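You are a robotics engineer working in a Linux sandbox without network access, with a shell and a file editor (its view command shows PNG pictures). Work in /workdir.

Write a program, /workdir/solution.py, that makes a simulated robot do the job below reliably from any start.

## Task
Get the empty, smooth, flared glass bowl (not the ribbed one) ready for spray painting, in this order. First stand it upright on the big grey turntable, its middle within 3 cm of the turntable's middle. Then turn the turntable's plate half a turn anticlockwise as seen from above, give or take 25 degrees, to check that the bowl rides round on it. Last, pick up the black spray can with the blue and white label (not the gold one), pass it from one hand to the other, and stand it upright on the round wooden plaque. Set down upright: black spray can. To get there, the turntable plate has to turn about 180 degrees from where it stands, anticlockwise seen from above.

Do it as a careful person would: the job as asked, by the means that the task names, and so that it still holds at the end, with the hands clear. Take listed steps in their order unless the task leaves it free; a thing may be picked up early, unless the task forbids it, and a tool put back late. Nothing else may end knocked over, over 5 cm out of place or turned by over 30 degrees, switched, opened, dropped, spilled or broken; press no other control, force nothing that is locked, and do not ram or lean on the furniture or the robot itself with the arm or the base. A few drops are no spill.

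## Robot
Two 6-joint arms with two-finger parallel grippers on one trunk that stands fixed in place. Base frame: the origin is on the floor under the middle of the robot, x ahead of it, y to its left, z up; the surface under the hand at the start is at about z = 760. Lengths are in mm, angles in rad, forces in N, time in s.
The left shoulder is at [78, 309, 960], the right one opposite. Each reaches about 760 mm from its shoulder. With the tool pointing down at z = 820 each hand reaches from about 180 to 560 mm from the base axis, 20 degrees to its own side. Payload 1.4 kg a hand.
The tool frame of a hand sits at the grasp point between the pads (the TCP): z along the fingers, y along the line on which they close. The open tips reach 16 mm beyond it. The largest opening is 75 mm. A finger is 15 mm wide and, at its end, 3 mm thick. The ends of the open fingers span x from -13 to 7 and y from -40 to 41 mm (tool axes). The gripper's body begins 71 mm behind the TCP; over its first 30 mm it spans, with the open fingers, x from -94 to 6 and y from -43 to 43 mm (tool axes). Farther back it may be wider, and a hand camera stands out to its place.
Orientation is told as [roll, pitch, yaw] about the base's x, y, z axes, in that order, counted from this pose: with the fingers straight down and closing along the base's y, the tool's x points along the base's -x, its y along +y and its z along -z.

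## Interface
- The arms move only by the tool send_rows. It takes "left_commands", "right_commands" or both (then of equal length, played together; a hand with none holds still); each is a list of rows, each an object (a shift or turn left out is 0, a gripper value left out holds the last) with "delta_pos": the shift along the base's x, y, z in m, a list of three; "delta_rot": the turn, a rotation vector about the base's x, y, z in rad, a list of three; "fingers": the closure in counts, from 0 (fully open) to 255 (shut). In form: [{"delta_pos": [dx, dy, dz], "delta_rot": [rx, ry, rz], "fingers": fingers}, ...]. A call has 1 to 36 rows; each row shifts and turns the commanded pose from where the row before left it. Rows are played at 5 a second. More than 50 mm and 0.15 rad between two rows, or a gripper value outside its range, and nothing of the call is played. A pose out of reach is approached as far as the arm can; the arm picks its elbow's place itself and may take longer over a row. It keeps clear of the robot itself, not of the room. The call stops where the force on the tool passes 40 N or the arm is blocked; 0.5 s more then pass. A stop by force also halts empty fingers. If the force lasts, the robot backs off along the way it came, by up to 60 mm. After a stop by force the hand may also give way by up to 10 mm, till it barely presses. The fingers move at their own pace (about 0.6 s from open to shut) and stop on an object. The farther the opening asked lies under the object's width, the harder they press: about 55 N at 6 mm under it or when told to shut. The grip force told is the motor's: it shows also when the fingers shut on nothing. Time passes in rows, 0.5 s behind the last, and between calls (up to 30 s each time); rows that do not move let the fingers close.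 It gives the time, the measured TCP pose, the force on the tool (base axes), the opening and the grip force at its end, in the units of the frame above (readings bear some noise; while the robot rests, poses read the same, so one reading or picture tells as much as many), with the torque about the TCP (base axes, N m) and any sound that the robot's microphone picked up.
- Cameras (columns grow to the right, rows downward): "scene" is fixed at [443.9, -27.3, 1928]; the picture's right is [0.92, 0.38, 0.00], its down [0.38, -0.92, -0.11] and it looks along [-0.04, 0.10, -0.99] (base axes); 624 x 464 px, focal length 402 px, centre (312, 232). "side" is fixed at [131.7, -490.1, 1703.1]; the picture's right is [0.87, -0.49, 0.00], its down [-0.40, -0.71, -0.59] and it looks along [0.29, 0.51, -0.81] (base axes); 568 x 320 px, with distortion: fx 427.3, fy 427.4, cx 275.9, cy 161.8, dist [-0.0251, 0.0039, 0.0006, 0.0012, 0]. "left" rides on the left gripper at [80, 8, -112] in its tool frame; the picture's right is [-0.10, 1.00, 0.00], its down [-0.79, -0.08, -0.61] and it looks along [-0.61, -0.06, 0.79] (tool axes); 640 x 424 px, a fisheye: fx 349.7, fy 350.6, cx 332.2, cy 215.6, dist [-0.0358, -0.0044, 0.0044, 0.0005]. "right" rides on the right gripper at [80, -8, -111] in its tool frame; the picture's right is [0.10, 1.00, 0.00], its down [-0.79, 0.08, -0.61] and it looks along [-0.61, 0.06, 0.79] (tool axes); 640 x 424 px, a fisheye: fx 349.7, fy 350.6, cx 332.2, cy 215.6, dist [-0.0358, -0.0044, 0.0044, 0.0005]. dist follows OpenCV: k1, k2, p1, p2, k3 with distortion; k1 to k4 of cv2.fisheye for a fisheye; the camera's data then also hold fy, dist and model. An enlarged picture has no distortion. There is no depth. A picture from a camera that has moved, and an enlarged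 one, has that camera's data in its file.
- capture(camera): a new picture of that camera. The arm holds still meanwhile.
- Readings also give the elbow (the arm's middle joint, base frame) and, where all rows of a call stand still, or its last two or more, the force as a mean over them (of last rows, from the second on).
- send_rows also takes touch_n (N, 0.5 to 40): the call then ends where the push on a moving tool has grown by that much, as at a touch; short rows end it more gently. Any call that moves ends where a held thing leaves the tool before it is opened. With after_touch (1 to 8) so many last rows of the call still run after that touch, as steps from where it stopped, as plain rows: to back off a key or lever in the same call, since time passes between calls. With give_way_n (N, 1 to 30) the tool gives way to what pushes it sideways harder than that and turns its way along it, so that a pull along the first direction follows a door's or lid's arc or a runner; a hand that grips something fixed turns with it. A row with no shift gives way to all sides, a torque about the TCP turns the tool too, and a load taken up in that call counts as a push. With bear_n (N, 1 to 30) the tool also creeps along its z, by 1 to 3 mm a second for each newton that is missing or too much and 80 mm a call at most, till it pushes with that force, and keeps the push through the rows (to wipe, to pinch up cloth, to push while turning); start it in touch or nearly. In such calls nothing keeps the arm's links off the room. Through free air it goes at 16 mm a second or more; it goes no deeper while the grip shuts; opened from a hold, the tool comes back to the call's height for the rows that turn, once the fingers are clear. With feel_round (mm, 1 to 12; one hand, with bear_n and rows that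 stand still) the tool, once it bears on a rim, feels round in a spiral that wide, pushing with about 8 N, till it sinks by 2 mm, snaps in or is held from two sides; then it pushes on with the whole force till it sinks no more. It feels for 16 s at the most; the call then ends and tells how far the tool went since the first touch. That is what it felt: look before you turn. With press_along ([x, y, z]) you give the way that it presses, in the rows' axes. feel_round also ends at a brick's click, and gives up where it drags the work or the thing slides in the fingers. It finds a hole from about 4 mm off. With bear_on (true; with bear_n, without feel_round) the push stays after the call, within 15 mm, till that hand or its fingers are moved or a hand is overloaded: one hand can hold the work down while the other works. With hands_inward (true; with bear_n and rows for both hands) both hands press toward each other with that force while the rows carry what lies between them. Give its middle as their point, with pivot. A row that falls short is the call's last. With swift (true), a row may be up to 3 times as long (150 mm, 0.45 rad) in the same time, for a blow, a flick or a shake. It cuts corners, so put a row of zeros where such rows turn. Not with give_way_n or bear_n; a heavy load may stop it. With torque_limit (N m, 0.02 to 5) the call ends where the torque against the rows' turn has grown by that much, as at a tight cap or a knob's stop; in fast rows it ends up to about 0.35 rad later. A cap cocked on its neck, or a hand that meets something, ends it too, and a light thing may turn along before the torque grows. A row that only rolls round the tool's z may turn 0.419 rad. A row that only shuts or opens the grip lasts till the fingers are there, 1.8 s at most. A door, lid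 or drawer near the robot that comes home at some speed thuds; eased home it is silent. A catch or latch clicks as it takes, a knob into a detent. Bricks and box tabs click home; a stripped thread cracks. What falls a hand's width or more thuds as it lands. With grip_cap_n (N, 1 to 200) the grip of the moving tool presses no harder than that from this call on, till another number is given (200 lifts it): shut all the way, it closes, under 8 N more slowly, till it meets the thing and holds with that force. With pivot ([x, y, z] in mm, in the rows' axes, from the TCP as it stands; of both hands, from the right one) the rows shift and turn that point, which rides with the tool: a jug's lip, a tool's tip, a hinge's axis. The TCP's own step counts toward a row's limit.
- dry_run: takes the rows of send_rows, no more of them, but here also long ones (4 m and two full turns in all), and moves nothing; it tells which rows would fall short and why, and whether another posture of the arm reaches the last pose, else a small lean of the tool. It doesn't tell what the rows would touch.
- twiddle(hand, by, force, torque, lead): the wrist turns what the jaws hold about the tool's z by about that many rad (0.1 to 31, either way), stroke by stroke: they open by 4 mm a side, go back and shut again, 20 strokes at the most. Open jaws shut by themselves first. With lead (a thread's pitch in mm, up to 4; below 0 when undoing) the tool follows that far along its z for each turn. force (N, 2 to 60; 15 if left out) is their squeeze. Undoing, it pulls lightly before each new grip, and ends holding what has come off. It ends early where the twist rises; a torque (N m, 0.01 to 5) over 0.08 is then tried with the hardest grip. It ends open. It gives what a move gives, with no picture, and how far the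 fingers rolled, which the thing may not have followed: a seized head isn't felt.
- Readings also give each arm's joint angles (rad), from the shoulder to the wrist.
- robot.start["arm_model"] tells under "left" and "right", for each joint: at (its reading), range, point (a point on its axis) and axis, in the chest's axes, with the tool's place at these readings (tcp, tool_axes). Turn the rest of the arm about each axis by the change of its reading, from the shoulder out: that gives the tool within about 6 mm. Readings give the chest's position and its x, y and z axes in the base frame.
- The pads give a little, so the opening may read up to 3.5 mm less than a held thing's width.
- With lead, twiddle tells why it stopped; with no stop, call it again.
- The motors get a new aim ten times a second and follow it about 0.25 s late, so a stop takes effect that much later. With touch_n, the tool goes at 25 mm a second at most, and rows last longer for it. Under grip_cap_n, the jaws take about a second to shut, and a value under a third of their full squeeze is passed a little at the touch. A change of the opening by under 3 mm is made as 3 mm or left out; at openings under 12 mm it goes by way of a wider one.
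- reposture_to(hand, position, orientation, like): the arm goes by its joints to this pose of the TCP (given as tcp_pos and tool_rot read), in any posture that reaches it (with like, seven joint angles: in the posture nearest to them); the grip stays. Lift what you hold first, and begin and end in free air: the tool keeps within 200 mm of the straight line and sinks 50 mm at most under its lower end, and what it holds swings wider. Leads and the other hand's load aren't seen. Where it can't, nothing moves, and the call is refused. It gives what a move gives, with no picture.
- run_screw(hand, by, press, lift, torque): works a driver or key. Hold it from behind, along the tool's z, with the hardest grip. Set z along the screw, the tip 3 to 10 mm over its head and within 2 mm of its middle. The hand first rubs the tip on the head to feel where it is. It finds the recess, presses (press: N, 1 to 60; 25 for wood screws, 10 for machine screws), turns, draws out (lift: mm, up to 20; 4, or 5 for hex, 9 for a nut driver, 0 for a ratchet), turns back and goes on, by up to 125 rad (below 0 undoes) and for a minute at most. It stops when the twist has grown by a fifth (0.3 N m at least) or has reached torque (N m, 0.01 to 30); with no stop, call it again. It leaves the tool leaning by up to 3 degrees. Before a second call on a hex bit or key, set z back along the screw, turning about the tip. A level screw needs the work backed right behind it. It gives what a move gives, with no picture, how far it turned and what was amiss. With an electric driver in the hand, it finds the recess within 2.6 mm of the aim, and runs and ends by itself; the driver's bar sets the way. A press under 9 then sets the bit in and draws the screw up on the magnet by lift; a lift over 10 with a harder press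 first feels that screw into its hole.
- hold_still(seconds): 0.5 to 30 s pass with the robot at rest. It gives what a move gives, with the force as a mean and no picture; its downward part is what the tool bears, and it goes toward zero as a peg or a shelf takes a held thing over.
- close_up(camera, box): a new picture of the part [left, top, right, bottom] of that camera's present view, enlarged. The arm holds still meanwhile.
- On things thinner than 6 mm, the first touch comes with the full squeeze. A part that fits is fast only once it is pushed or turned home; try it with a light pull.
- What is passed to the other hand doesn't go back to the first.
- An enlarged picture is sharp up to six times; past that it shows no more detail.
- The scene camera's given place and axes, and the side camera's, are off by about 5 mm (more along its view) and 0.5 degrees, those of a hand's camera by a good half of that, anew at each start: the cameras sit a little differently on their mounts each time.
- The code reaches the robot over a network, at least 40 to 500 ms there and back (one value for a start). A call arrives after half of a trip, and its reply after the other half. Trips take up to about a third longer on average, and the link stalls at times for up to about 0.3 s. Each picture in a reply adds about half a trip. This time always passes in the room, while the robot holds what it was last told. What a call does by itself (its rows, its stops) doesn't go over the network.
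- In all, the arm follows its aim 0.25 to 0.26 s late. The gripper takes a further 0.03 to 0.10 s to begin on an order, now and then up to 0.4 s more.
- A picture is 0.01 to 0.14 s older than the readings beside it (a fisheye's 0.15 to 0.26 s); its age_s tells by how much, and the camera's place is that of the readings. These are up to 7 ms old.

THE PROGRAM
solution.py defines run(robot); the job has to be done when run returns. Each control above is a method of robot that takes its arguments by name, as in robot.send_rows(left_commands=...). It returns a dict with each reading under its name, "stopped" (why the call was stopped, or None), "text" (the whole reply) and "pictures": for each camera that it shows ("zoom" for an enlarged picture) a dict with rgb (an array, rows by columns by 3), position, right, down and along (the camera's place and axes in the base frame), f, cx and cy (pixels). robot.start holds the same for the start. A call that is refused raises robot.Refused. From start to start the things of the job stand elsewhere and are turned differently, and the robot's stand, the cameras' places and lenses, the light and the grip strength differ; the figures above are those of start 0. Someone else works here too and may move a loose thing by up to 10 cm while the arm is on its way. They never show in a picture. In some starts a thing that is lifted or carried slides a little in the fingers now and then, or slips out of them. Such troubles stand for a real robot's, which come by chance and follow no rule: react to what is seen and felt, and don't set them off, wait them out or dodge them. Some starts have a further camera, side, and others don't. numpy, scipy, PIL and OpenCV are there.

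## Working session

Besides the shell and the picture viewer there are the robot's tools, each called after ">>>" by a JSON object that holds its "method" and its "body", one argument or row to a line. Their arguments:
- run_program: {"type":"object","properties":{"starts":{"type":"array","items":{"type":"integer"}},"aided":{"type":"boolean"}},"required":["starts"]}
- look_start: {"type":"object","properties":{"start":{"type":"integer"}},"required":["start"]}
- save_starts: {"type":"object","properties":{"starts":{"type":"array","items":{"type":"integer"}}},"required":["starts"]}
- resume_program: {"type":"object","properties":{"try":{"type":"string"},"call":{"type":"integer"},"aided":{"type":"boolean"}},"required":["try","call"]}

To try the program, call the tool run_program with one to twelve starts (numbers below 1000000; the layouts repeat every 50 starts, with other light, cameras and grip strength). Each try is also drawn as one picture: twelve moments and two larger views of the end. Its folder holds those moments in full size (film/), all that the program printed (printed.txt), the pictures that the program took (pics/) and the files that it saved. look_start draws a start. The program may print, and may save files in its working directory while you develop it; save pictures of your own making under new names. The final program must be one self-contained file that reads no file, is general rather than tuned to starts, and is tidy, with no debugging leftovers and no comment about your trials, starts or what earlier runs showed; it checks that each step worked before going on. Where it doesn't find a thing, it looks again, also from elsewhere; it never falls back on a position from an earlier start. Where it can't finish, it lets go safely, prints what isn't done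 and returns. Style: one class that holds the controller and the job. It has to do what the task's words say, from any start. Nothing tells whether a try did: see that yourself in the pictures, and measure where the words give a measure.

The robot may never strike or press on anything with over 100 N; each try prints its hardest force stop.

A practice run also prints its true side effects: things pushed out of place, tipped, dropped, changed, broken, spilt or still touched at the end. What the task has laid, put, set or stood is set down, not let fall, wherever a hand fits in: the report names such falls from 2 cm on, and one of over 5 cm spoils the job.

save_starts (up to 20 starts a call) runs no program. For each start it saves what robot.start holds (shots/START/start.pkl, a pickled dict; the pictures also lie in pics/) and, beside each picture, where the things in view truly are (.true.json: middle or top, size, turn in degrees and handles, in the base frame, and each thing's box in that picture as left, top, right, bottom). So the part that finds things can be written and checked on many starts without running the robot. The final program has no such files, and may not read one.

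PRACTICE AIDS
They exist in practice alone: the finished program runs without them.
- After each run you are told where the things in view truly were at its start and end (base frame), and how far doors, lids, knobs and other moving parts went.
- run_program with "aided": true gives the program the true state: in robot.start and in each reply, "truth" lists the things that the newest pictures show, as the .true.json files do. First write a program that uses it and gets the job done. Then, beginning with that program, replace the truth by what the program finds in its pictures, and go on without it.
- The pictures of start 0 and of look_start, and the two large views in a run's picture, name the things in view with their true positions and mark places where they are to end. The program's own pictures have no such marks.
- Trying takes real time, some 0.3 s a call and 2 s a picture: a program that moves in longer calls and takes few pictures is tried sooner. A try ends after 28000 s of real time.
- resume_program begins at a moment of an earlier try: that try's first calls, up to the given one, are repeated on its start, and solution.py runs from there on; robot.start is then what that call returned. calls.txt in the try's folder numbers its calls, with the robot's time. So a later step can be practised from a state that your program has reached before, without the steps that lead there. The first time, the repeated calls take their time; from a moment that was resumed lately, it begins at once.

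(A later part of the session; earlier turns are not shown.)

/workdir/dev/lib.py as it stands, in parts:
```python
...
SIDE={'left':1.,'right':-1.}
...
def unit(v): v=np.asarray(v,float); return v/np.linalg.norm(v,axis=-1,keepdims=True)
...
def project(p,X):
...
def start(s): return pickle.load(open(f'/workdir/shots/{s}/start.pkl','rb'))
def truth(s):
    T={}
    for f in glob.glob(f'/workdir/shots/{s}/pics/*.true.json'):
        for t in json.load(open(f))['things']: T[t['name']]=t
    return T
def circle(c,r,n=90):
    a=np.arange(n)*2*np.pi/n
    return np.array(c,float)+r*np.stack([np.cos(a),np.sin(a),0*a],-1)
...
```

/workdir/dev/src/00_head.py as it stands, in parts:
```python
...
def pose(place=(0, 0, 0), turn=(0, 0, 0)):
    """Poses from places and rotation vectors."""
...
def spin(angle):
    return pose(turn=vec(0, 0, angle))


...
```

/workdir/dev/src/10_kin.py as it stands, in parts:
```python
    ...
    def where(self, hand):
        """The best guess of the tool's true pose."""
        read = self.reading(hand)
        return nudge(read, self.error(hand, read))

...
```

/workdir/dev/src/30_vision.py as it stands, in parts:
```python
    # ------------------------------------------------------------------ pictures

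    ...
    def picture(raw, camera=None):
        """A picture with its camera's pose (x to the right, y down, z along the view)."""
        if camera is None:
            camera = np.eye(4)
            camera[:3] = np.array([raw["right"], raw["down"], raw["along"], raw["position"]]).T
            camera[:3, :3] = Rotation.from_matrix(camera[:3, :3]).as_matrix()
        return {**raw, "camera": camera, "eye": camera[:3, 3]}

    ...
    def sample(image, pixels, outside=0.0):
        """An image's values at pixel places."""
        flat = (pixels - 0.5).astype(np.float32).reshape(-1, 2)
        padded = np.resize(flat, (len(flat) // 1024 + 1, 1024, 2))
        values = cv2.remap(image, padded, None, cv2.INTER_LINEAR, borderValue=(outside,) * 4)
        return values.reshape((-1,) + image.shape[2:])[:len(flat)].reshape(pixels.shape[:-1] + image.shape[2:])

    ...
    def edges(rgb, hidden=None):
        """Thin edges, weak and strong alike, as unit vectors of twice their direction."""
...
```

```bash
cd /workdir/dev; cat > src/40_scene.py <<'E'
    # ------------------------------------------------------------------ the scene camera

    def scene_picture(self, raw=None):
        """A picture of the scene camera, whole or enlarged, with the robot masked."""
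        pic = self.picture(raw or self.robot.capture(camera="scene")["pictures"]["scene"])
        robot = np.zeros(pic["rgb"].shape[:2], np.uint8)
        corners = self.slab + SLAB_HALF * np.array(list(itertools.product((-1, 1), repeat=3)))
        cv2.fillConvexPoly(robot, cv2.convexHull(self.project(pic, corners).astype(np.int32)), 1)
        balls = [(vec(0, 0, np.arange(880, 1500, 30)), np.full(21, 35))]
        balls += [self.balls(hand, self.where(hand), self.gap(hand)) for hand in SIDE]
        for middles, radii in balls:
            sizes = (radii + 10) * pic["f"] / np.maximum((middles - pic["eye"]) @ pic["along"], 100)
            for (u, v), size in zip(self.project(pic, middles), sizes):
                cv2.circle(robot, (int(u), int(v)), int(size), 1, -1)
        pic["hidden"] = robot > 0
        pic["edges"] = self.edges(pic["rgb"], pic["hidden"])
        return pic

    def close_up(self, middle, radius):
        """An enlarged scene picture of a ball of space, or None where that is out of view."""
        whole = self.picture(self.robot.start["pictures"]["scene"])
        centre, size = self.project(whole, middle), whole["rgb"].shape[1::-1]
        half = max(radius * whole["f"] / ((middle - whole["eye"]) @ whole["along"]), 36)
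        low, high = np.maximum(centre - half, 0), np.minimum(centre + half, size)
        if (high - low).min() < 20:
            return None
        box = [int(value) for value in (*low, *high)]
        return self.scene_picture(self.robot.close_up(camera="scene", box=box)["pictures"]["zoom"])

    def ring_places(self, pic, name):
        """The likeliest places of a round thing in a whole scene picture, the best first."""
        radius, height, foot = {"plate": (PLATE_R, PLATE_TOP, PLATE_TOP), "plaque": (PLAQUE_R - 1, TABLE + 4, TABLE),
                                "bowl": (BOWL_R, TABLE + BOWL_H, TABLE),
                                "ribbed": (RIBBED_R, TABLE + RIBBED_H, TABLE)}[name]
        grid = vec(*np.meshgrid(np.arange(-20, 1100, 2.0), np.arange(-850, 850, 2.0)), height)
        pixels = self.project(pic, grid)
        rgb = self.sample(pic["rgb"], pixels)
        shown = self.sample((~pic["hidden"]).astype(np.float32), pixels) > 0.9
        field = self.edges(rgb, cv2.dilate((~shown).astype(np.uint8), np.ones((5, 5))) > 0)
        dx, dy = np.meshgrid(*[np.arange(-140, 141, 2.0)] * 2)
        r, turn = np.hypot(dx, dy), np.arctan2(dy, dx)

        def mean(image, kernel):
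            return cv2.filter2D(image.astype(np.float32), -1, kernel.astype(np.float32), borderType=cv2.BORDER_CONSTANT)

        band = np.exp(-0.5 * ((r - radius) / 3) ** 2) / (pi * radius)
        score = mean(field[..., 0], band * np.cos(2 * turn)) + mean(field[..., 1], band * np.sin(2 * turn))
        score /= np.maximum(mean(shown, band / band.sum()), 0.6)
        inner = (r < 0.8 * radius) / (r < 0.8 * radius).sum()
        seen = np.maximum(mean(shown, inner), 0.2)
        colour = rgb.astype(np.float32)
        tint = (colour[..., 0] - colour[..., 2]) / (colour.mean(-1) + 10)
        tint -= np.median(tint[shown & (grid[..., 0] > 450)])
        dark = colour.mean(-1) < 0.5 * np.median(colour.mean(-1)[shown & (grid[..., 0] > 450)])
        if name == "plaque":
            score *= np.clip(mean(tint * shown, inner) / seen / 0.1, 0, 1)
        elif name == "ribbed":
            score *= np.clip(0.5 + 5 * mean(dark * shown, inner) / seen, 0, 1)
        else:
            score *= np.clip(1 - 4 * mean((dark | (tint > 0.15)) * shown, inner) / seen, 0, 1)
        return [(value, pose([*grid[i, j, :2], foot])) for value, i, j in self.peaks(score, 21)]

    @staticmethod
    def peaks(score, width, count=3):
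        places = np.argwhere((score == maximum_filter(score, width)) & (score > 0))
        return sorted(((float(score[tuple(place)]), *place) for place in places), reverse=True)[:count]

    def can_looks(self, pic, T):
        """How much a picture looks like the black can at each of the poses T: a black top on a light label."""
        if "black" not in pic:
            colour = cv2.GaussianBlur(pic["rgb"].astype(np.float32), (0, 0), 0.8)
            grey = colour.mean(-1) / np.percentile(colour.mean(-1)[~pic["hidden"]], 70)
            warm = (colour[..., 0] - colour[..., 2]) / (colour.mean(-1) + 20)
            warm -= np.median(warm[(grey > 0.9) & ~pic["hidden"]])
            black = np.clip((0.68 - grey) / 0.15, 0, 1) * np.clip((0.3 - np.abs(warm)) / 0.1, 0, 1)
            pic["black"] = np.where(pic["hidden"], 0.4, black).astype(np.float32)
        view = unit(pic["eye"] - T[..., :3, 3] - CAN_SHOULDER * T[..., :3, 2])
        slant = (view * T[..., :3, 2]).sum(-1, keepdims=True)
        side = unit(np.cross(T[..., :3, 2], view))
        upward, front = np.cross(view, side), np.cross(side, T[..., :3, 2])
        turns = np.linspace(-1, 1, 7)[:, None]

        def blackness(height, radius, first, second, span):
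            points = (T[..., :3, 3] + height * T[..., :3, 2])[..., None, :] + radius * (
                np.cos(span * turns) * first[..., None, :] + np.sin(span * turns) * side[..., None, :])
            return self.sample(pic["black"], self.project(pic, points + second[..., None, :]), 0.4).mean(-1)

        top = (blackness(CAN_SHOULDER + 4, 26, upward, 0 * view, 1.5) + blackness(CAN_H - 8, 11, upward, 0 * view, 2.7)
               + blackness(CAN_SHOULDER + 8, 28, front, 0 * view, 1.2)) / 3
        around = (blackness(CAN_SHOULDER, 44, side, 0 * view, 0) + blackness(CAN_SHOULDER, 44, -side, 0 * view, 0)
                  + blackness(CAN_H, 42, upward, 0 * view, 1.5) + blackness(110, CAN_R, front, 0 * view, 1.0)
                  + blackness(30, CAN_R + 4 * np.abs(slant[..., None, :]), front, 0 * view, 1.0)) / 5
        return top - around

    def can_places(self, pic):
        """The likeliest places of the upright can in a whole scene picture, the best first."""
        grid = pose(vec(*np.meshgrid(np.arange(180, 950, 6.0), np.arange(-650, 650, 6.0)), TABLE))
        return [(value, grid[i, j]) for value, i, j in self.peaks(self.can_looks(pic, grid), 13)]

E
cat > t12.py <<'E'
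import sys,glob,pickle,numpy as np,time
exec(''.join(open(f).read() for f in sorted(glob.glob('/workdir/dev/src/[0-4]*.py'))))
import lib
np.set_printoptions(precision=1,suppress=True,linewidth=200)
class R: pass
for s in range(40):
    r=R(); r.start=lib.start(s); j=Job(r); T=lib.truth(s); t0=time.time()
    pic=j.scene_picture(r.start['pictures']['scene']); out=f'{s:2d}'
    tt=np.array(T['turntable']['top']); a=radians(T['turntable']['yaw']+90)
    tr={'plate':tt,'plaque':T['round wooden plaque']['centre'],'bowl':T['flared bowl']['centre'],'can':T['black spray paint can']['centre'],'ribbed':tt+spin(a)[:3,:3]@[10,544,0]}
    for n,x in tr.items():
        c=j.can_places(pic) if n=='can' else j.ring_places(pic,n)
        d=[norm(p[:2,3]-np.array(x)[:2]) for v,p in c]
        good=[(v,e) for (v,p),e in zip(c,d) if e<35]; bad=[v for (v,p),e in zip(c,d) if e>=35]
        out+=f' | {n} '+(f'{good[0][0]:.2f} ({good[0][1]:2.0f})' if good else '  none   ')+f' {max(bad+[0]):.2f}'
    print(out)
print(time.time()-t0)
E
python3 t12.py
```

```text
 0 | plate 0.91 ( 4) 0.43 | plaque 1.09 ( 5) 0.44 | bowl 1.27 ( 5) 0.52 | can 0.96 ( 2) 0.88 | ribbed 0.94 ( 6) 0.55
 1 | plate 0.83 ( 8) 0.57 | plaque 1.00 ( 8) 0.52 | bowl 1.35 ( 6) 0.51 | can 0.83 ( 1) 0.61 | ribbed   none    0.54
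 2 | plate 0.86 ( 4) 0.37 | plaque 0.95 ( 3) 0.46 | bowl 1.12 ( 4) 0.48 | can 0.64 ( 4) 0.84 | ribbed 1.06 ( 4) 0.42
 3 | plate 0.85 (10) 0.41 | plaque 1.13 ( 7) 0.43 | bowl 1.17 ( 5) 0.47 | can 0.99 ( 7) 0.81 | ribbed 1.08 ( 6) 0.31
 4 | plate 0.90 ( 6) 0.59 | plaque 0.87 ( 8) 0.57 | bowl 1.32 (10) 0.47 | can 0.97 ( 8) 0.80 | ribbed 0.99 (11) 0.54
 5 | plate 0.78 ( 9) 0.54 | plaque 0.92 (12) 0.54 | bowl 1.33 ( 8) 0.57 | can 0.90 ( 8) 0.88 | ribbed 0.83 ( 9) 0.49
 6 | plate 0.88 ( 2) 0.66 | plaque 0.90 ( 3) 0.48 | bowl 1.14 ( 2) 0.56 | can 0.92 ( 4) 0.55 | ribbed 0.75 ( 4) 0.52
 7 | plate 0.90 (15) 0.70 | plaque 0.99 (12) 0.30 | bowl 1.19 (10) 0.64 | can 0.71 ( 9) 0.72 | ribbed 0.42 (10) 0.29
 8 | plate 0.85 (13) 0.53 | plaque 1.10 (14) 0.49 | bowl 1.42 ( 9) 0.54 | can 0.92 (12) 0.74 | ribbed   none    0.39
 9 | plate 0.90 ( 3) 0.35 | plaque 1.03 ( 2) 0.47 | bowl 1.16 ( 2) 0.41 | can 0.96 ( 5) 0.84 | ribbed 0.82 ( 4) 0.49
10 | plate 0.77 ( 8) 0.51 | plaque 0.36 (13) 0.47 | bowl 1.42 (10) 0.57 | can 0.90 (13) 0.49 | ribbed 0.25 (14) 0.32
11 | plate 0.98 ( 4) 0.49 | plaque 0.94 ( 8) 0.28 | bowl 1.19 ( 5) 0.47 | can 0.97 ( 1) 0.80 | ribbed 0.88 ( 8) 0.33
12 | plate 0.90 (16) 0.52 | plaque 0.71 (15) 0.49 | bowl 1.30 (14) 0.59 | can 0.98 (18) 0.87 | ribbed 0.89 (18) 0.38
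13 | plate 0.88 ( 9) 0.40 | plaque 0.88 (10) 0.51 | bowl 1.29 ( 7) 0.47 | can 0.89 ( 7) 0.56 | ribbed   none    0.42
14 | plate 0.84 ( 6) 0.49 | plaque 0.94 ( 7) 0.46 | bowl 1.01 ( 6) 0.46 | can 0.97 ( 5) 0.81 | ribbed 0.72 ( 2) 0.26
15 | plate 0.88 (10) 0.49 | plaque 0.93 ( 8) 0.49 | bowl 1.41 ( 9) 0.58 | can 0.97 (10) 0.86 | ribbed 0.88 ( 6) 0.30
16 | plate 0.80 ( 0) 0.43 | plaque 1.02 ( 1) 0.50 | bowl 1.17 ( 1) 0.62 | can 0.98 ( 6) 0.87 | ribbed 0.80 ( 2) 0.51
17 | plate 0.78 ( 3) 0.48 | plaque 0.95 ( 2) 0.48 | bowl 1.29 ( 3) 0.43 | can 0.98 ( 7) 0.53 | ribbed   none    0.30
18 | plate 0.75 ( 6) 0.37 | plaque 1.08 ( 3) 0.53 | bowl 1.25 ( 6) 0.45 | can 0.91 ( 4) 0.83 | ribbed 0.98 ( 6) 0.32
19 | plate 0.92 ( 7) 0.42 | plaque 1.06 ( 5) 0.46 | bowl 1.25 ( 6) 0.51 | can 0.83 ( 9) 0.64 | ribbed 0.87 ( 6) 0.59
20 | plate 0.84 (14) 0.57 | plaque 0.92 (15) 0.53 | bowl 1.17 (13) 0.56 | can 0.95 (12) 0.66 | ribbed   none    0.49
21 | plate 0.94 (10) 0.39 | plaque 0.96 (12) 0.48 | bowl 1.26 (10) 0.40 | can 0.96 ( 5) 0.87 | ribbed 0.82 ( 8) 0.31
22 | plate 0.96 ( 6) 0.48 | plaque 0.80 ( 5) 0.49 | bowl 1.35 ( 4) 0.45 | can 0.86 ( 2) 0.57 | ribbed 0.40 ( 4) 0.35
23 | plate 0.89 ( 4) 0.69 | plaque 1.07 ( 1) 0.48 | bowl 1.18 ( 7) 0.54 | can 0.95 ( 6) 0.67 | ribbed 0.73 (10) 0.52
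24 | plate 0.86 (10) 0.51 | plaque 0.87 ( 6) 0.45 | bowl 1.41 ( 7) 0.57 | can 0.93 (10) 0.85 | ribbed 0.95 ( 6) 0.33
25 | plate 0.77 (15) 0.41 | plaque 1.02 (12) 0.46 | bowl 1.34 (14) 0.43 | can 0.98 ( 7) 0.84 | ribbed 1.15 (17) 0.47
26 | plate 0.82 (14) 0.37 | plaque 0.89 (14) 0.44 | bowl 0.93 (12) 0.45 | can 1.00 (13) 0.82 | ribbed 0.85 (10) 0.46
27 | plate 1.03 ( 2) 0.42 | plaque   none    0.47 | bowl 1.25 ( 4) 0.50 | can 0.99 ( 5) 0.90 | ribbed 0.92 ( 6) 0.46
28 | plate 0.82 (10) 0.49 | plaque 0.91 ( 9) 0.48 | bowl 1.39 (10) 0.49 | can 0.88 ( 8) 0.71 | ribbed 1.02 ( 4) 0.34
29 | plate 0.87 ( 8) 0.47 | plaque 1.08 ( 7) 0.48 | bowl 1.31 ( 6) 0.49 | can 0.79 ( 9) 0.45 | ribbed   none    0.32
30 | plate 0.96 ( 9) 0.43 | plaque 0.97 ( 9) 0.47 | bowl 1.36 ( 8) 0.55 | can 0.97 ( 9) 0.66 | ribbed   none    0.31
31 | plate 0.80 ( 6) 0.37 | plaque 1.09 ( 8) 0.55 | bowl 1.08 ( 4) 0.47 | can 0.98 ( 7) 0.70 | ribbed 1.09 ( 2) 0.50
32 | plate 0.90 ( 2) 0.62 | plaque 1.09 ( 6) 0.53 | bowl 1.25 ( 4) 0.60 | can 0.93 ( 4) 0.57 | ribbed 0.35 ( 6) 0.54
33 | plate 0.87 (10) 0.36 | plaque 0.70 ( 7) 0.51 | bowl 1.19 ( 7) 0.50 | can 0.92 ( 8) 0.91 | ribbed 1.14 ( 8) 0.31
34 | plate 0.90 ( 6) 0.47 | plaque 0.96 ( 4) 0.53 | bowl 1.47 ( 7) 0.49 | can 0.87 ( 7) 0.60 | ribbed 0.70 (13) 0.38
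35 | plate 0.83 (22) 0.58 | plaque 1.07 (18) 0.48 | bowl 1.25 (14) 0.60 | can 0.94 (14) 0.77 | ribbed   none    0.55
36 | plate 0.89 ( 7) 0.36 | plaque 1.02 ( 7) 0.52 | bowl 1.38 ( 7) 0.36 | can 0.98 ( 8) 0.87 | ribbed 1.02 ( 8) 0.43
37 | plate 1.00 (11) 0.54 | plaque 1.09 (13) 0.51 | bowl 1.36 ( 8) 0.53 | can 0.93 (11) 0.69 | ribbed   none    0.36
38 | plate 0.82 (13) 0.49 | plaque 1.01 (13) 0.50 | bowl 1.34 (11) 0.58 | can 0.96 (11) 0.87 | ribbed 0.62 (13) 0.37
39 | plate 0.98 ( 6) 0.46 | plaque 0.99 ( 7) 0.55 | bowl 1.37 ( 6) 0.61 | can 0.99 ( 3) 0.88 | ribbed 1.09 ( 6) 0.35
0.7119264602661133
```

```bash
cd /workdir; ls; ls dev dev/src runs; wc -l dev/src/*; cat dev/src/00_head.py dev/src/10_kin.py
```

```text
dev
pics
runs
shots
solution.py
start0
tmp
dev:
lib.py
mont.py
p2.py
p3.py
p4.py
probe_base.py
src
summary.py
t1.py
t10.py
t11.py
t12.py
t2.py
t3.py
t4.py
t5.py
t6.py
t7.py
t8.py
t9.py
vis.py

dev/src:
00_head.py
10_kin.py
20_move.py
30_vision.py
40_scene.py

runs:
003_start1
004_start1
005_start1
006_start14
006_start29
006_start8
  125 dev/src/00_head.py
  244 dev/src/10_kin.py
   77 dev/src/20_move.py
  242 dev/src/30_vision.py
   99 dev/src/40_scene.py
  787 total
"""Stands the flared glass bowl on the turntable, turns the plate half a turn, then passes the
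black spray can from hand to hand and stands it on the wooden plaque.

Lengths are in mm and angles in rad. A pose is a 4 x 4 matrix in the base frame. A thing's pose
has its origin in the middle of its foot and z along its axis.
"""
import itertools

import cv2
import numpy as np
from numpy import pi, radians
from numpy.linalg import inv, norm
from scipy.ndimage import maximum_filter
from scipy.sparse.csgraph import dijkstra
from scipy.spatial.distance import cdist
from scipy.spatial.transform import Rotation

# The robot.
SIDE = {"left": 1.0, "right": -1.0}
OTHER = {"left": "right", "right": "left"}
UPPER_ARM, FOREARM, FOREARM_BEND = 264.0, 252.2, 0.2402
WRIST, HAND, TCP_OFFSET = 73.8, 166.4, 44.1
JOINT_LOW = np.array([-2.58, -1.53, 0.42, -1.536, -1.45, -2.059])
JOINT_HIGH = np.array([2.58, 2.05, 3.05, 1.536, 1.45, 2.059])
SLAB_MIDDLE, SLAB_HALF = np.array([41.5, 0.0, 826.5]), np.array([121.5, 430.0, 33.5])
FINGERS_DOWN = np.diag([-1.0, 1.0, -1.0, 1.0])
OPEN_GAP = 75.0

# The things.
TABLE = 760.0
PLATE_TOP, PLATE_R = 786.0, 119.0
PLAQUE_TOP, PLAQUE_R = 772.0, 60.0
BOWL_R, BOWL_H, BOWL_LEAN = 88.5, 92.5, radians(38)
RIBBED_R, RIBBED_H = 104.0, 87.0
CAN_R, CAN_H, CAN_SHOULDER, CAN_LABEL = 33.0, 227.0, 171.0, 165.0
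HEAD_X, HEAD_Y, HEAD_FOOT = (-31.0, 19.0), 17.0, 211.0

UP = np.array([0.0, 0.0, 1.0])


def unit(v):
    return v / (norm(v, axis=-1, keepdims=True) + 1e-12)


def wrap(angle):
    return (angle + pi) % (2 * pi) - pi


def vec(*parts):
    return np.stack(np.broadcast_arrays(*parts), -1).astype(float)


def pose(place=(0, 0, 0), turn=(0, 0, 0)):
    """Poses from places and rotation vectors."""
    place, turn = np.broadcast_arrays(np.asarray(place, float), np.asarray(turn, float))
    T = np.zeros(place.shape[:-1] + (4, 4))
    T[..., :3, :3] = Rotation.from_rotvec(turn.reshape(-1, 3).copy()).as_matrix().reshape(T[..., :3, :3].shape)
    T[..., :3, 3], T[..., 3, 3] = place, 1
    return T


def spin(angle):
    return pose(turn=vec(0, 0, angle))


def tool(place, heading, tilt, roll):
    """A tool pose that leans from straight down toward a heading and rolls about its fingers."""
    return pose(place) @ spin(heading) @ pose(turn=vec(0, -tilt, 0)) @ FINGERS_DOWN @ spin(roll)


def carry(T, points):
    """Points given in the frames T, in the base frame."""
    return np.asarray(points, float) @ np.swapaxes(T[..., :3, :3], -1, -2) + T[..., None, :3, 3]


def nudge(T, twist):
    """T shifted by twist[:3] and turned about its own origin by twist[3:], in base axes."""
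    twist = np.asarray(twist, float)
    moved = pose(turn=twist[..., 3:]) @ T
    moved[..., :3, 3] = T[..., :3, 3] + twist[..., :3]
    return moved


def between(A, B):
    """The twist that nudges A to B."""
    R = B[..., :3, :3] @ np.swapaxes(A[..., :3, :3], -1, -2)
    turn = Rotation.from_matrix(R.reshape(-1, 3, 3)).as_rotvec().reshape(R.shape[:-1])
    return np.concatenate([B[..., :3, 3] - A[..., :3, 3], turn], -1)


def raised(T, height):
    return pose(vec(0, 0, height)) @ T


def backed(T, distance):
    return T @ pose(vec(0, 0, -distance))


def lean(T):
    return float(np.arccos(np.clip(T[2, 2], -1, 1)))


def heading_of(T):
    return np.arctan2(T[..., 1, 0], T[..., 0, 0])


class Setback(Exception):
    """A step did not go as planned: look again and start it over."""


class Job:
    """The controller and the job."""

    def __init__(self, robot):
        self.robot = robot
        self.now = robot.start
        self.rng = np.random.default_rng(0)
        self.command = {hand: self.reading(hand) for hand in SIDE}
        self.sightings = {hand: [] for hand in SIDE}
        self.mount = {}
        self.things = {}
        self.held = {hand: None for hand in SIDE}
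        self.slab = SLAB_MIDDLE.copy()
        self.clutter = []

    # ------------------------------------------------------------------ the arms

    @staticmethod
    def chain(hand, joints):
        """The tool pose, and a point on each joint's axis with that axis."""
        yaw, shoulder, elbow, pitch, swing, roll = np.moveaxis(np.asarray(joints, float), -1, 0)
        out, across = vec(np.cos(yaw), np.sin(yaw), 0), vec(-np.sin(yaw), np.cos(yaw), 0)

        def link(angle):
            return np.sin(angle)[..., None] * out + np.cos(angle)[..., None] * UP

        base = np.array([60.0, 300 * SIDE[hand], 960.0]) + 0 * out
        at_shoulder = base + 20 * out
        at_elbow = at_shoulder + UPPER_ARM * link(shoulder)
        at_wrist = at_elbow + FOREARM * link(shoulder + elbow - FOREARM_BEND)
        ahead, hinge = link(shoulder + elbow + pitch), link(shoulder + elbow + pitch + pi / 2)
        at_hand = at_wrist + WRIST * ahead
        z = np.cos(swing)[..., None] * ahead + np.sin(swing)[..., None] * across
        x = np.cos(roll)[..., None] * hinge + np.sin(roll)[..., None] * np.cross(z, hinge)
        T = np.zeros(yaw.shape + (4, 4))
        T[..., :3, :] = np.stack([x, np.cross(z, x), z, at_hand + HAND * z + TCP_OFFSET * x], -1)
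        T[..., 3, 3] = 1
        points = np.stack([base, at_shoulder, at_elbow, at_wrist, at_hand, at_hand], -2)
        return T, points, np.stack([UP + 0 * out, across, across, across, -hinge, z], -2)

    @staticmethod
    def joints(hand, T):
        """The joint angles for tool poses; the elbow's is under its range where they are too far."""
        x, z = T[..., :3, 0], T[..., :3, 2]
        centre = T[..., :3, 3] - HAND * z - TCP_OFFSET * x - [60.0, 300 * SIDE[hand], 960.0]
        yaw = np.arctan2(centre[..., 1], centre[..., 0])
        c, s = np.cos(yaw), np.sin(yaw)
        swing = np.arcsin(np.clip(c * z[..., 1] - s * z[..., 0], -1, 1))
        total = (np.arctan2(c * z[..., 0] + s * z[..., 1], z[..., 2]) + 0.5) % (2 * pi) - 0.5
        u = norm(centre[..., :2], axis=-1) - 20 - WRIST * np.sin(total)
        v = centre[..., 2] - WRIST * np.cos(total)
        cosine = (u * u + v * v - UPPER_ARM ** 2 - FOREARM ** 2) / (2 * UPPER_ARM * FOREARM)
        bend = np.arccos(np.clip(cosine, -1, 1))
        shoulder = np.arctan2(u, v) - np.arctan2(FOREARM * np.sin(bend), UPPER_ARM + FOREARM * np.cos(bend))
        elbow = bend + FOREARM_BEND
        hinge = vec(np.cos(total) * c, np.cos(total) * s, -np.sin(total))
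        roll = np.arctan2((x * np.cross(z, hinge)).sum(-1), (x * hinge).sum(-1))
        return vec(yaw, shoulder, elbow, total - shoulder - elbow, swing, roll)

    def reading(self, hand):
        turn = Rotation.from_euler("xyz", self.now[hand + "_tool_rot"]).as_rotvec()
        return pose(self.now[hand + "_tcp_pos"], turn) @ FINGERS_DOWN

    def gap(self, hand):
        return self.now[hand + "_grip_width"]

    def error_basis(self, hand, joints):
        """How joint offsets and a shift of the scene's frame, one sigma each, move the tool."""
        T, points, axes = self.chain(hand, joints)
        by_joint = np.concatenate([np.cross(axes, T[..., None, :3, 3] - points), axes], -1)
        by_joint = np.swapaxes(by_joint, -1, -2) * radians([1.0, 2.5, 3.0, 4.0, 2.0, 2.5])
        by_frame = np.broadcast_to(np.eye(6)[:, :3] * [9, 9, 4], by_joint.shape[:-1] + (3,))
        return np.concatenate([by_joint, by_frame], -1)

    def error(self, hand, read, with_spread=False):
        """The twist from tool poses as read to the true ones: a Gaussian process over the sightings."""
        joints = self.joints(hand, read).reshape(-1, 6)

        def covariance(a, b):
            shared = np.einsum("aik,bjk->aibj", self.error_basis(hand, a), self.error_basis(hand, b))
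            apart = cdist(a * [2, 2, 2, 1, 1, 0.5], b * [2, 2, 2, 1, 1, 0.5], "sqeuclidean")
            local = np.einsum("ab,ij->aibj", np.exp(-apart / 1.5), np.diag([4.0] * 3 + [0.012] * 3) ** 2)
            return (shared + local).reshape(6 * len(a), 6 * len(b))

        twist = np.zeros(joints.size)
        spread = covariance(joints, joints) if with_spread else None
        if self.sightings[hand]:
            seen, twists, noises = map(np.array, zip(*self.sightings[hand]))
            among = covariance(seen, seen)
            for i, noise in enumerate(noises):
                stale = np.diag([2.5] * 3 + [0.006] * 3) ** 2 * (i < len(noises) - 1)
                among[6 * i:6 * i + 6, 6 * i:6 * i + 6] += noise + stale
            cross = covariance(joints, seen)
            twist = cross @ np.linalg.solve(among, twists.ravel())
            if with_spread:
                spread -= cross @ np.linalg.solve(among, cross.T)
        twist = twist.reshape(read.shape[:-2] + (6,))
        return (twist, spread) if with_spread else twist

    def where(self, hand):
        """The best guess of the tool's true pose."""
        read = self.reading(hand)
        return nudge(read, self.error(hand, read))

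    def as_read(self, hand, T):
        """What the readings show when the tool truly is at T."""
        read = T
        for _ in range(2):
            read = nudge(T, -self.error(hand, read))
        return read

    # ------------------------------------------------------------------ room to move

    @staticmethod
    def gripper_balls(gap):
        """The gripper as balls (x, y, z, radius) in the tool frame."""
        finger = np.array([(0, 1.5, 12, 5), (-3, 3, 3, 7), (-1, 5, -9, 7), (-14, 5, -8, 7), (-3, 9, -24, 10),
                           (-18, 9, -22, 10), (-32, 9, -24, 9), (-6, 15, -43, 14), (-28, 15, -42, 14),
                           (-52, 14, -46, 13), (-6, 17, -58, 14), (-32, 17, -58, 14), (-58, 15, -60, 14),
                           (-84, 13, -60, 14)]) + [0, gap / 2, 0, 0]
        palm = [(x, y, -76, 15) for x in (-8, -32, -56, -84) for y in (-33, -11, 11, 33)]
        body = [(-84, 0, -98, 18)] + [(-44, 0, z, 32) for z in (-105, -135, -165, -190)]
        camera = [(5, 0, -123, 10), (30, 0, -123, 10), (55, 0, -123, 12), (88, 0, -122, 22)]
        return np.vstack([finger, finger * [1, -1, 1, 1], palm, body, camera])

    @staticmethod
    def thing_balls(name):
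        """A thing that is carried, as balls in its own frame."""
        if name == "can":
            return np.array([(0, 0, h, CAN_R) for h in (33, 60, 90, 120, 150, 171, 200)])
        turns = np.arange(12) * pi / 6
        return np.vstack([(0, 0, 36, 36), vec(45 * np.cos(turns), 45 * np.sin(turns), 55, 22),
                          vec(73 * np.cos(turns), 73 * np.sin(turns), 80, 20)])

    def balls(self, hand, T, gap=OPEN_GAP, load=None):
        """Middles and radii of the balls that cover an arm at the tool poses T, with its load."""
        _, points, axes = self.chain(hand, self.joints(hand, T))
        shoulder, elbow, wrist, centre = (points[..., i, :] for i in (1, 2, 3, 4))
        above = np.cross(wrist - elbow, axes[..., 2, :]) / FOREARM
        arm = [(centre + 62 * axes[..., 4, :], 44), ((centre + wrist) / 2 + 30 * axes[..., 4, :], 42), (wrist, 46)]
        arm += [(elbow + t * (wrist - elbow) + k * above, r) for t, k, r in
                ((0, 0, 48), (0.1, 35, 46), (0.3, 40, 38), (0.48, 32, 36), (0.66, 22, 36), (0.84, 10, 38))]
        arm += [(shoulder + t * (elbow - shoulder), 38) for t in (0.15, 0.35, 0.55, 0.75)]
        local = self.gripper_balls(gap)
        if load:
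            thing = self.thing_balls(load[0])
            local = np.vstack([local, np.c_[carry(load[1], thing[:, :3]), thing[:, 3]]])
        middles = np.concatenate([carry(T, local[:, :3]), np.stack([p for p, _ in arm], -2)], -2)
        return middles, np.r_[local[:, 3], [r for _, r in arm]]

    def posts(self, ignore=()):
        """What stands on the table, as upright cylinders (x, y, radius, bottom, top)."""
        shapes = {"plate": [(PLATE_R + 1, -26, 0)], "plaque": [(PLAQUE_R, 0, 12)],
                  "bowl": [(52, 0, 32), (68, 32, 62), (80, 62, 80), (91, 80, 94)],
                  "ribbed": [(85, 0, 40), (RIBBED_R + 4, 40, 90)], "can": [(CAN_R, 0, CAN_H)]}
        posts = list(self.clutter)
        carried = [load[0] for load in self.held.values() if load]
        for name, T in self.things.items():
            if name in ignore or name in carried:
                continue
            if name == "can" and lean(T) > 0.5:
                posts += [(x, y, CAN_R + 3, TABLE, z + CAN_R) for x, y, z in carry(T, self.thing_balls(name)[:, :3])]
            else:
                posts += [(T[0, 3], T[1, 3], r, T[2, 3] + low, T[2, 3] + high) for r, low, high in shapes[name]]
        return posts

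    def clearance(self, middles, radii, ignore=()):
        """How far balls are from the table, the robot's stand and the things on the table."""
        x, y, z = np.moveaxis(middles, -1, 0)
        apart = np.minimum(norm(np.maximum(np.abs(middles - self.slab) - SLAB_HALF, 0), axis=-1), np.hypot(x, y) - 50)
        if "table" not in ignore:
            apart = np.minimum(apart, z - TABLE)
        for px, py, r, low, high in self.posts(ignore):
            out, over = np.hypot(x - px, y - py) - r, np.maximum(z - high, low - z)
            apart = np.minimum(apart, np.hypot(np.maximum(out, 0), np.maximum(over, 0)))
        return (apart - radii).min(-1)

    def room(self, hand, T, gap=OPEN_GAP, load=None, ignore=()):
        """The room (mm) that tool poses leave to obstacles, the other arm and the joints' ends."""
        flat = T.reshape(-1, 4, 4)
        room = np.full(len(flat), -50.0)
        joints = self.joints(hand, flat)
        near = np.minimum(joints - JOINT_LOW, JOINT_HIGH - joints).min(-1) > -0.15
        if near.any():
            joints = self.joints(hand, self.as_read(hand, flat[near]))
            middles, radii = self.balls(hand, flat[near], gap, load)
            found = np.minimum(200 * np.minimum(joints - JOINT_LOW, JOINT_HIGH - joints).min(-1),
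                               self.clearance(middles, radii, ignore))
            camera = len(self.gripper_balls(gap)) - 1
            own = norm(middles[:, -7:] - middles[:, camera, None], axis=-1) - radii[-7:] - radii[camera]
            found = np.minimum(found, own.min(-1))
            if "arm" not in ignore:
                other = OTHER[hand]
                theirs, sizes = self.balls(other, self.where(other), self.gap(other),
                                           None if "load" in ignore else self.held[other])
                apart = (cdist(middles.reshape(-1, 3), theirs) - sizes).min(-1).reshape(len(middles), -1)
                found = np.minimum(found, (apart - radii).min(-1))
            room[near] = found
        return room.reshape(T.shape[:-2])

    def route(self, hand, start, goal, poses_of, scale, bounds, want, **room):
        """Tool poses along a clear way between two parameter vectors, or None (a lazy roadmap)."""
        ends = np.array([start, goal])
        at_ends = self.room(hand, poses_of(ends), **room)

        def leg(a, b):
            return np.linspace(a, b, int(norm((b - a) * scale) / 14) + 2)

        def clear(points):
            need = np.minimum((at_ends - 3 + 0.2 * cdist(points * scale, ends * scale)).min(-1), want)
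            return self.room(hand, poses_of(points), **room) >= need

        if clear(leg(*ends)).all():
            return poses_of(leg(*ends))
        width = self.rng.choice([30, 70, 140, 250], (700, 1)) / scale
        share = np.clip(self.rng.uniform(-0.3, 1.3, (700, 1)), 0, 1)
        nodes = np.clip(start + share * (goal - start) + width * self.rng.normal(size=width.shape), *bounds)
        nodes = np.vstack([ends, nodes[clear(nodes)][:220]])
        length = cdist(nodes * scale, nodes * scale)
        cost, checked = length + length ** 2 / 1500 + 40, set()
        cost[0, 1] = cost[1, 0] = np.inf
        for _ in range(400):
            before = dijkstra(cost, indices=1, return_predecessors=True)[1]
            if before[0] < 0:
                break
            way = [0]
            while way[-1] != 1:
                way.append(before[way[-1]])
            for a, b in zip(way, way[1:]):
                if (a, b) not in checked and not clear(leg(nodes[a], nodes[b])).all():
                    cost[a, b] = cost[b, a] = np.inf
                    break
                checked.add((a, b))
            else:
                return poses_of(np.vstack([leg(nodes[a], nodes[b]) for a, b in zip(way, way[1:])]))
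        return None

    def free_route(self, hand, start, goal, want=28, **room):
        """A way between two tool poses, laid out in the joints' space."""
        return self.route(hand, self.joints(hand, start), self.joints(hand, goal), lambda q: self.chain(hand, q)[0],
                          np.array([450.0, 450, 350, 220, 200, 110]), (JOINT_LOW, JOINT_HIGH), want, **room)

    def level_route(self, hand, load, start, goal, want=20, **room):
        """A way between two tool poses along which the load is only shifted and turned about the vertical."""
        first, last = start @ load[1], goal @ load[1]
        turn = wrap(heading_of(last) - heading_of(first))
        low = min(first[2, 3], last[2, 3])

        def poses_of(q):
            return pose(q[..., :3]) @ spin(q[..., 3]) @ pose(-first[:3, 3]) @ start

        for angle in (turn, turn - np.copysign(2 * pi, turn))[:1 + (abs(turn) > 1.8)]:
            way = self.route(hand, np.r_[first[:3, 3], 0], np.r_[last[:3, 3], angle], poses_of,
                             np.array([1.0, 1, 2.5, 170]), ([150, -800, low, -7], [900, 800, low + 220, 7]), want,
                             load=load, **room)
            if way is not None:
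                return way
        return None
```

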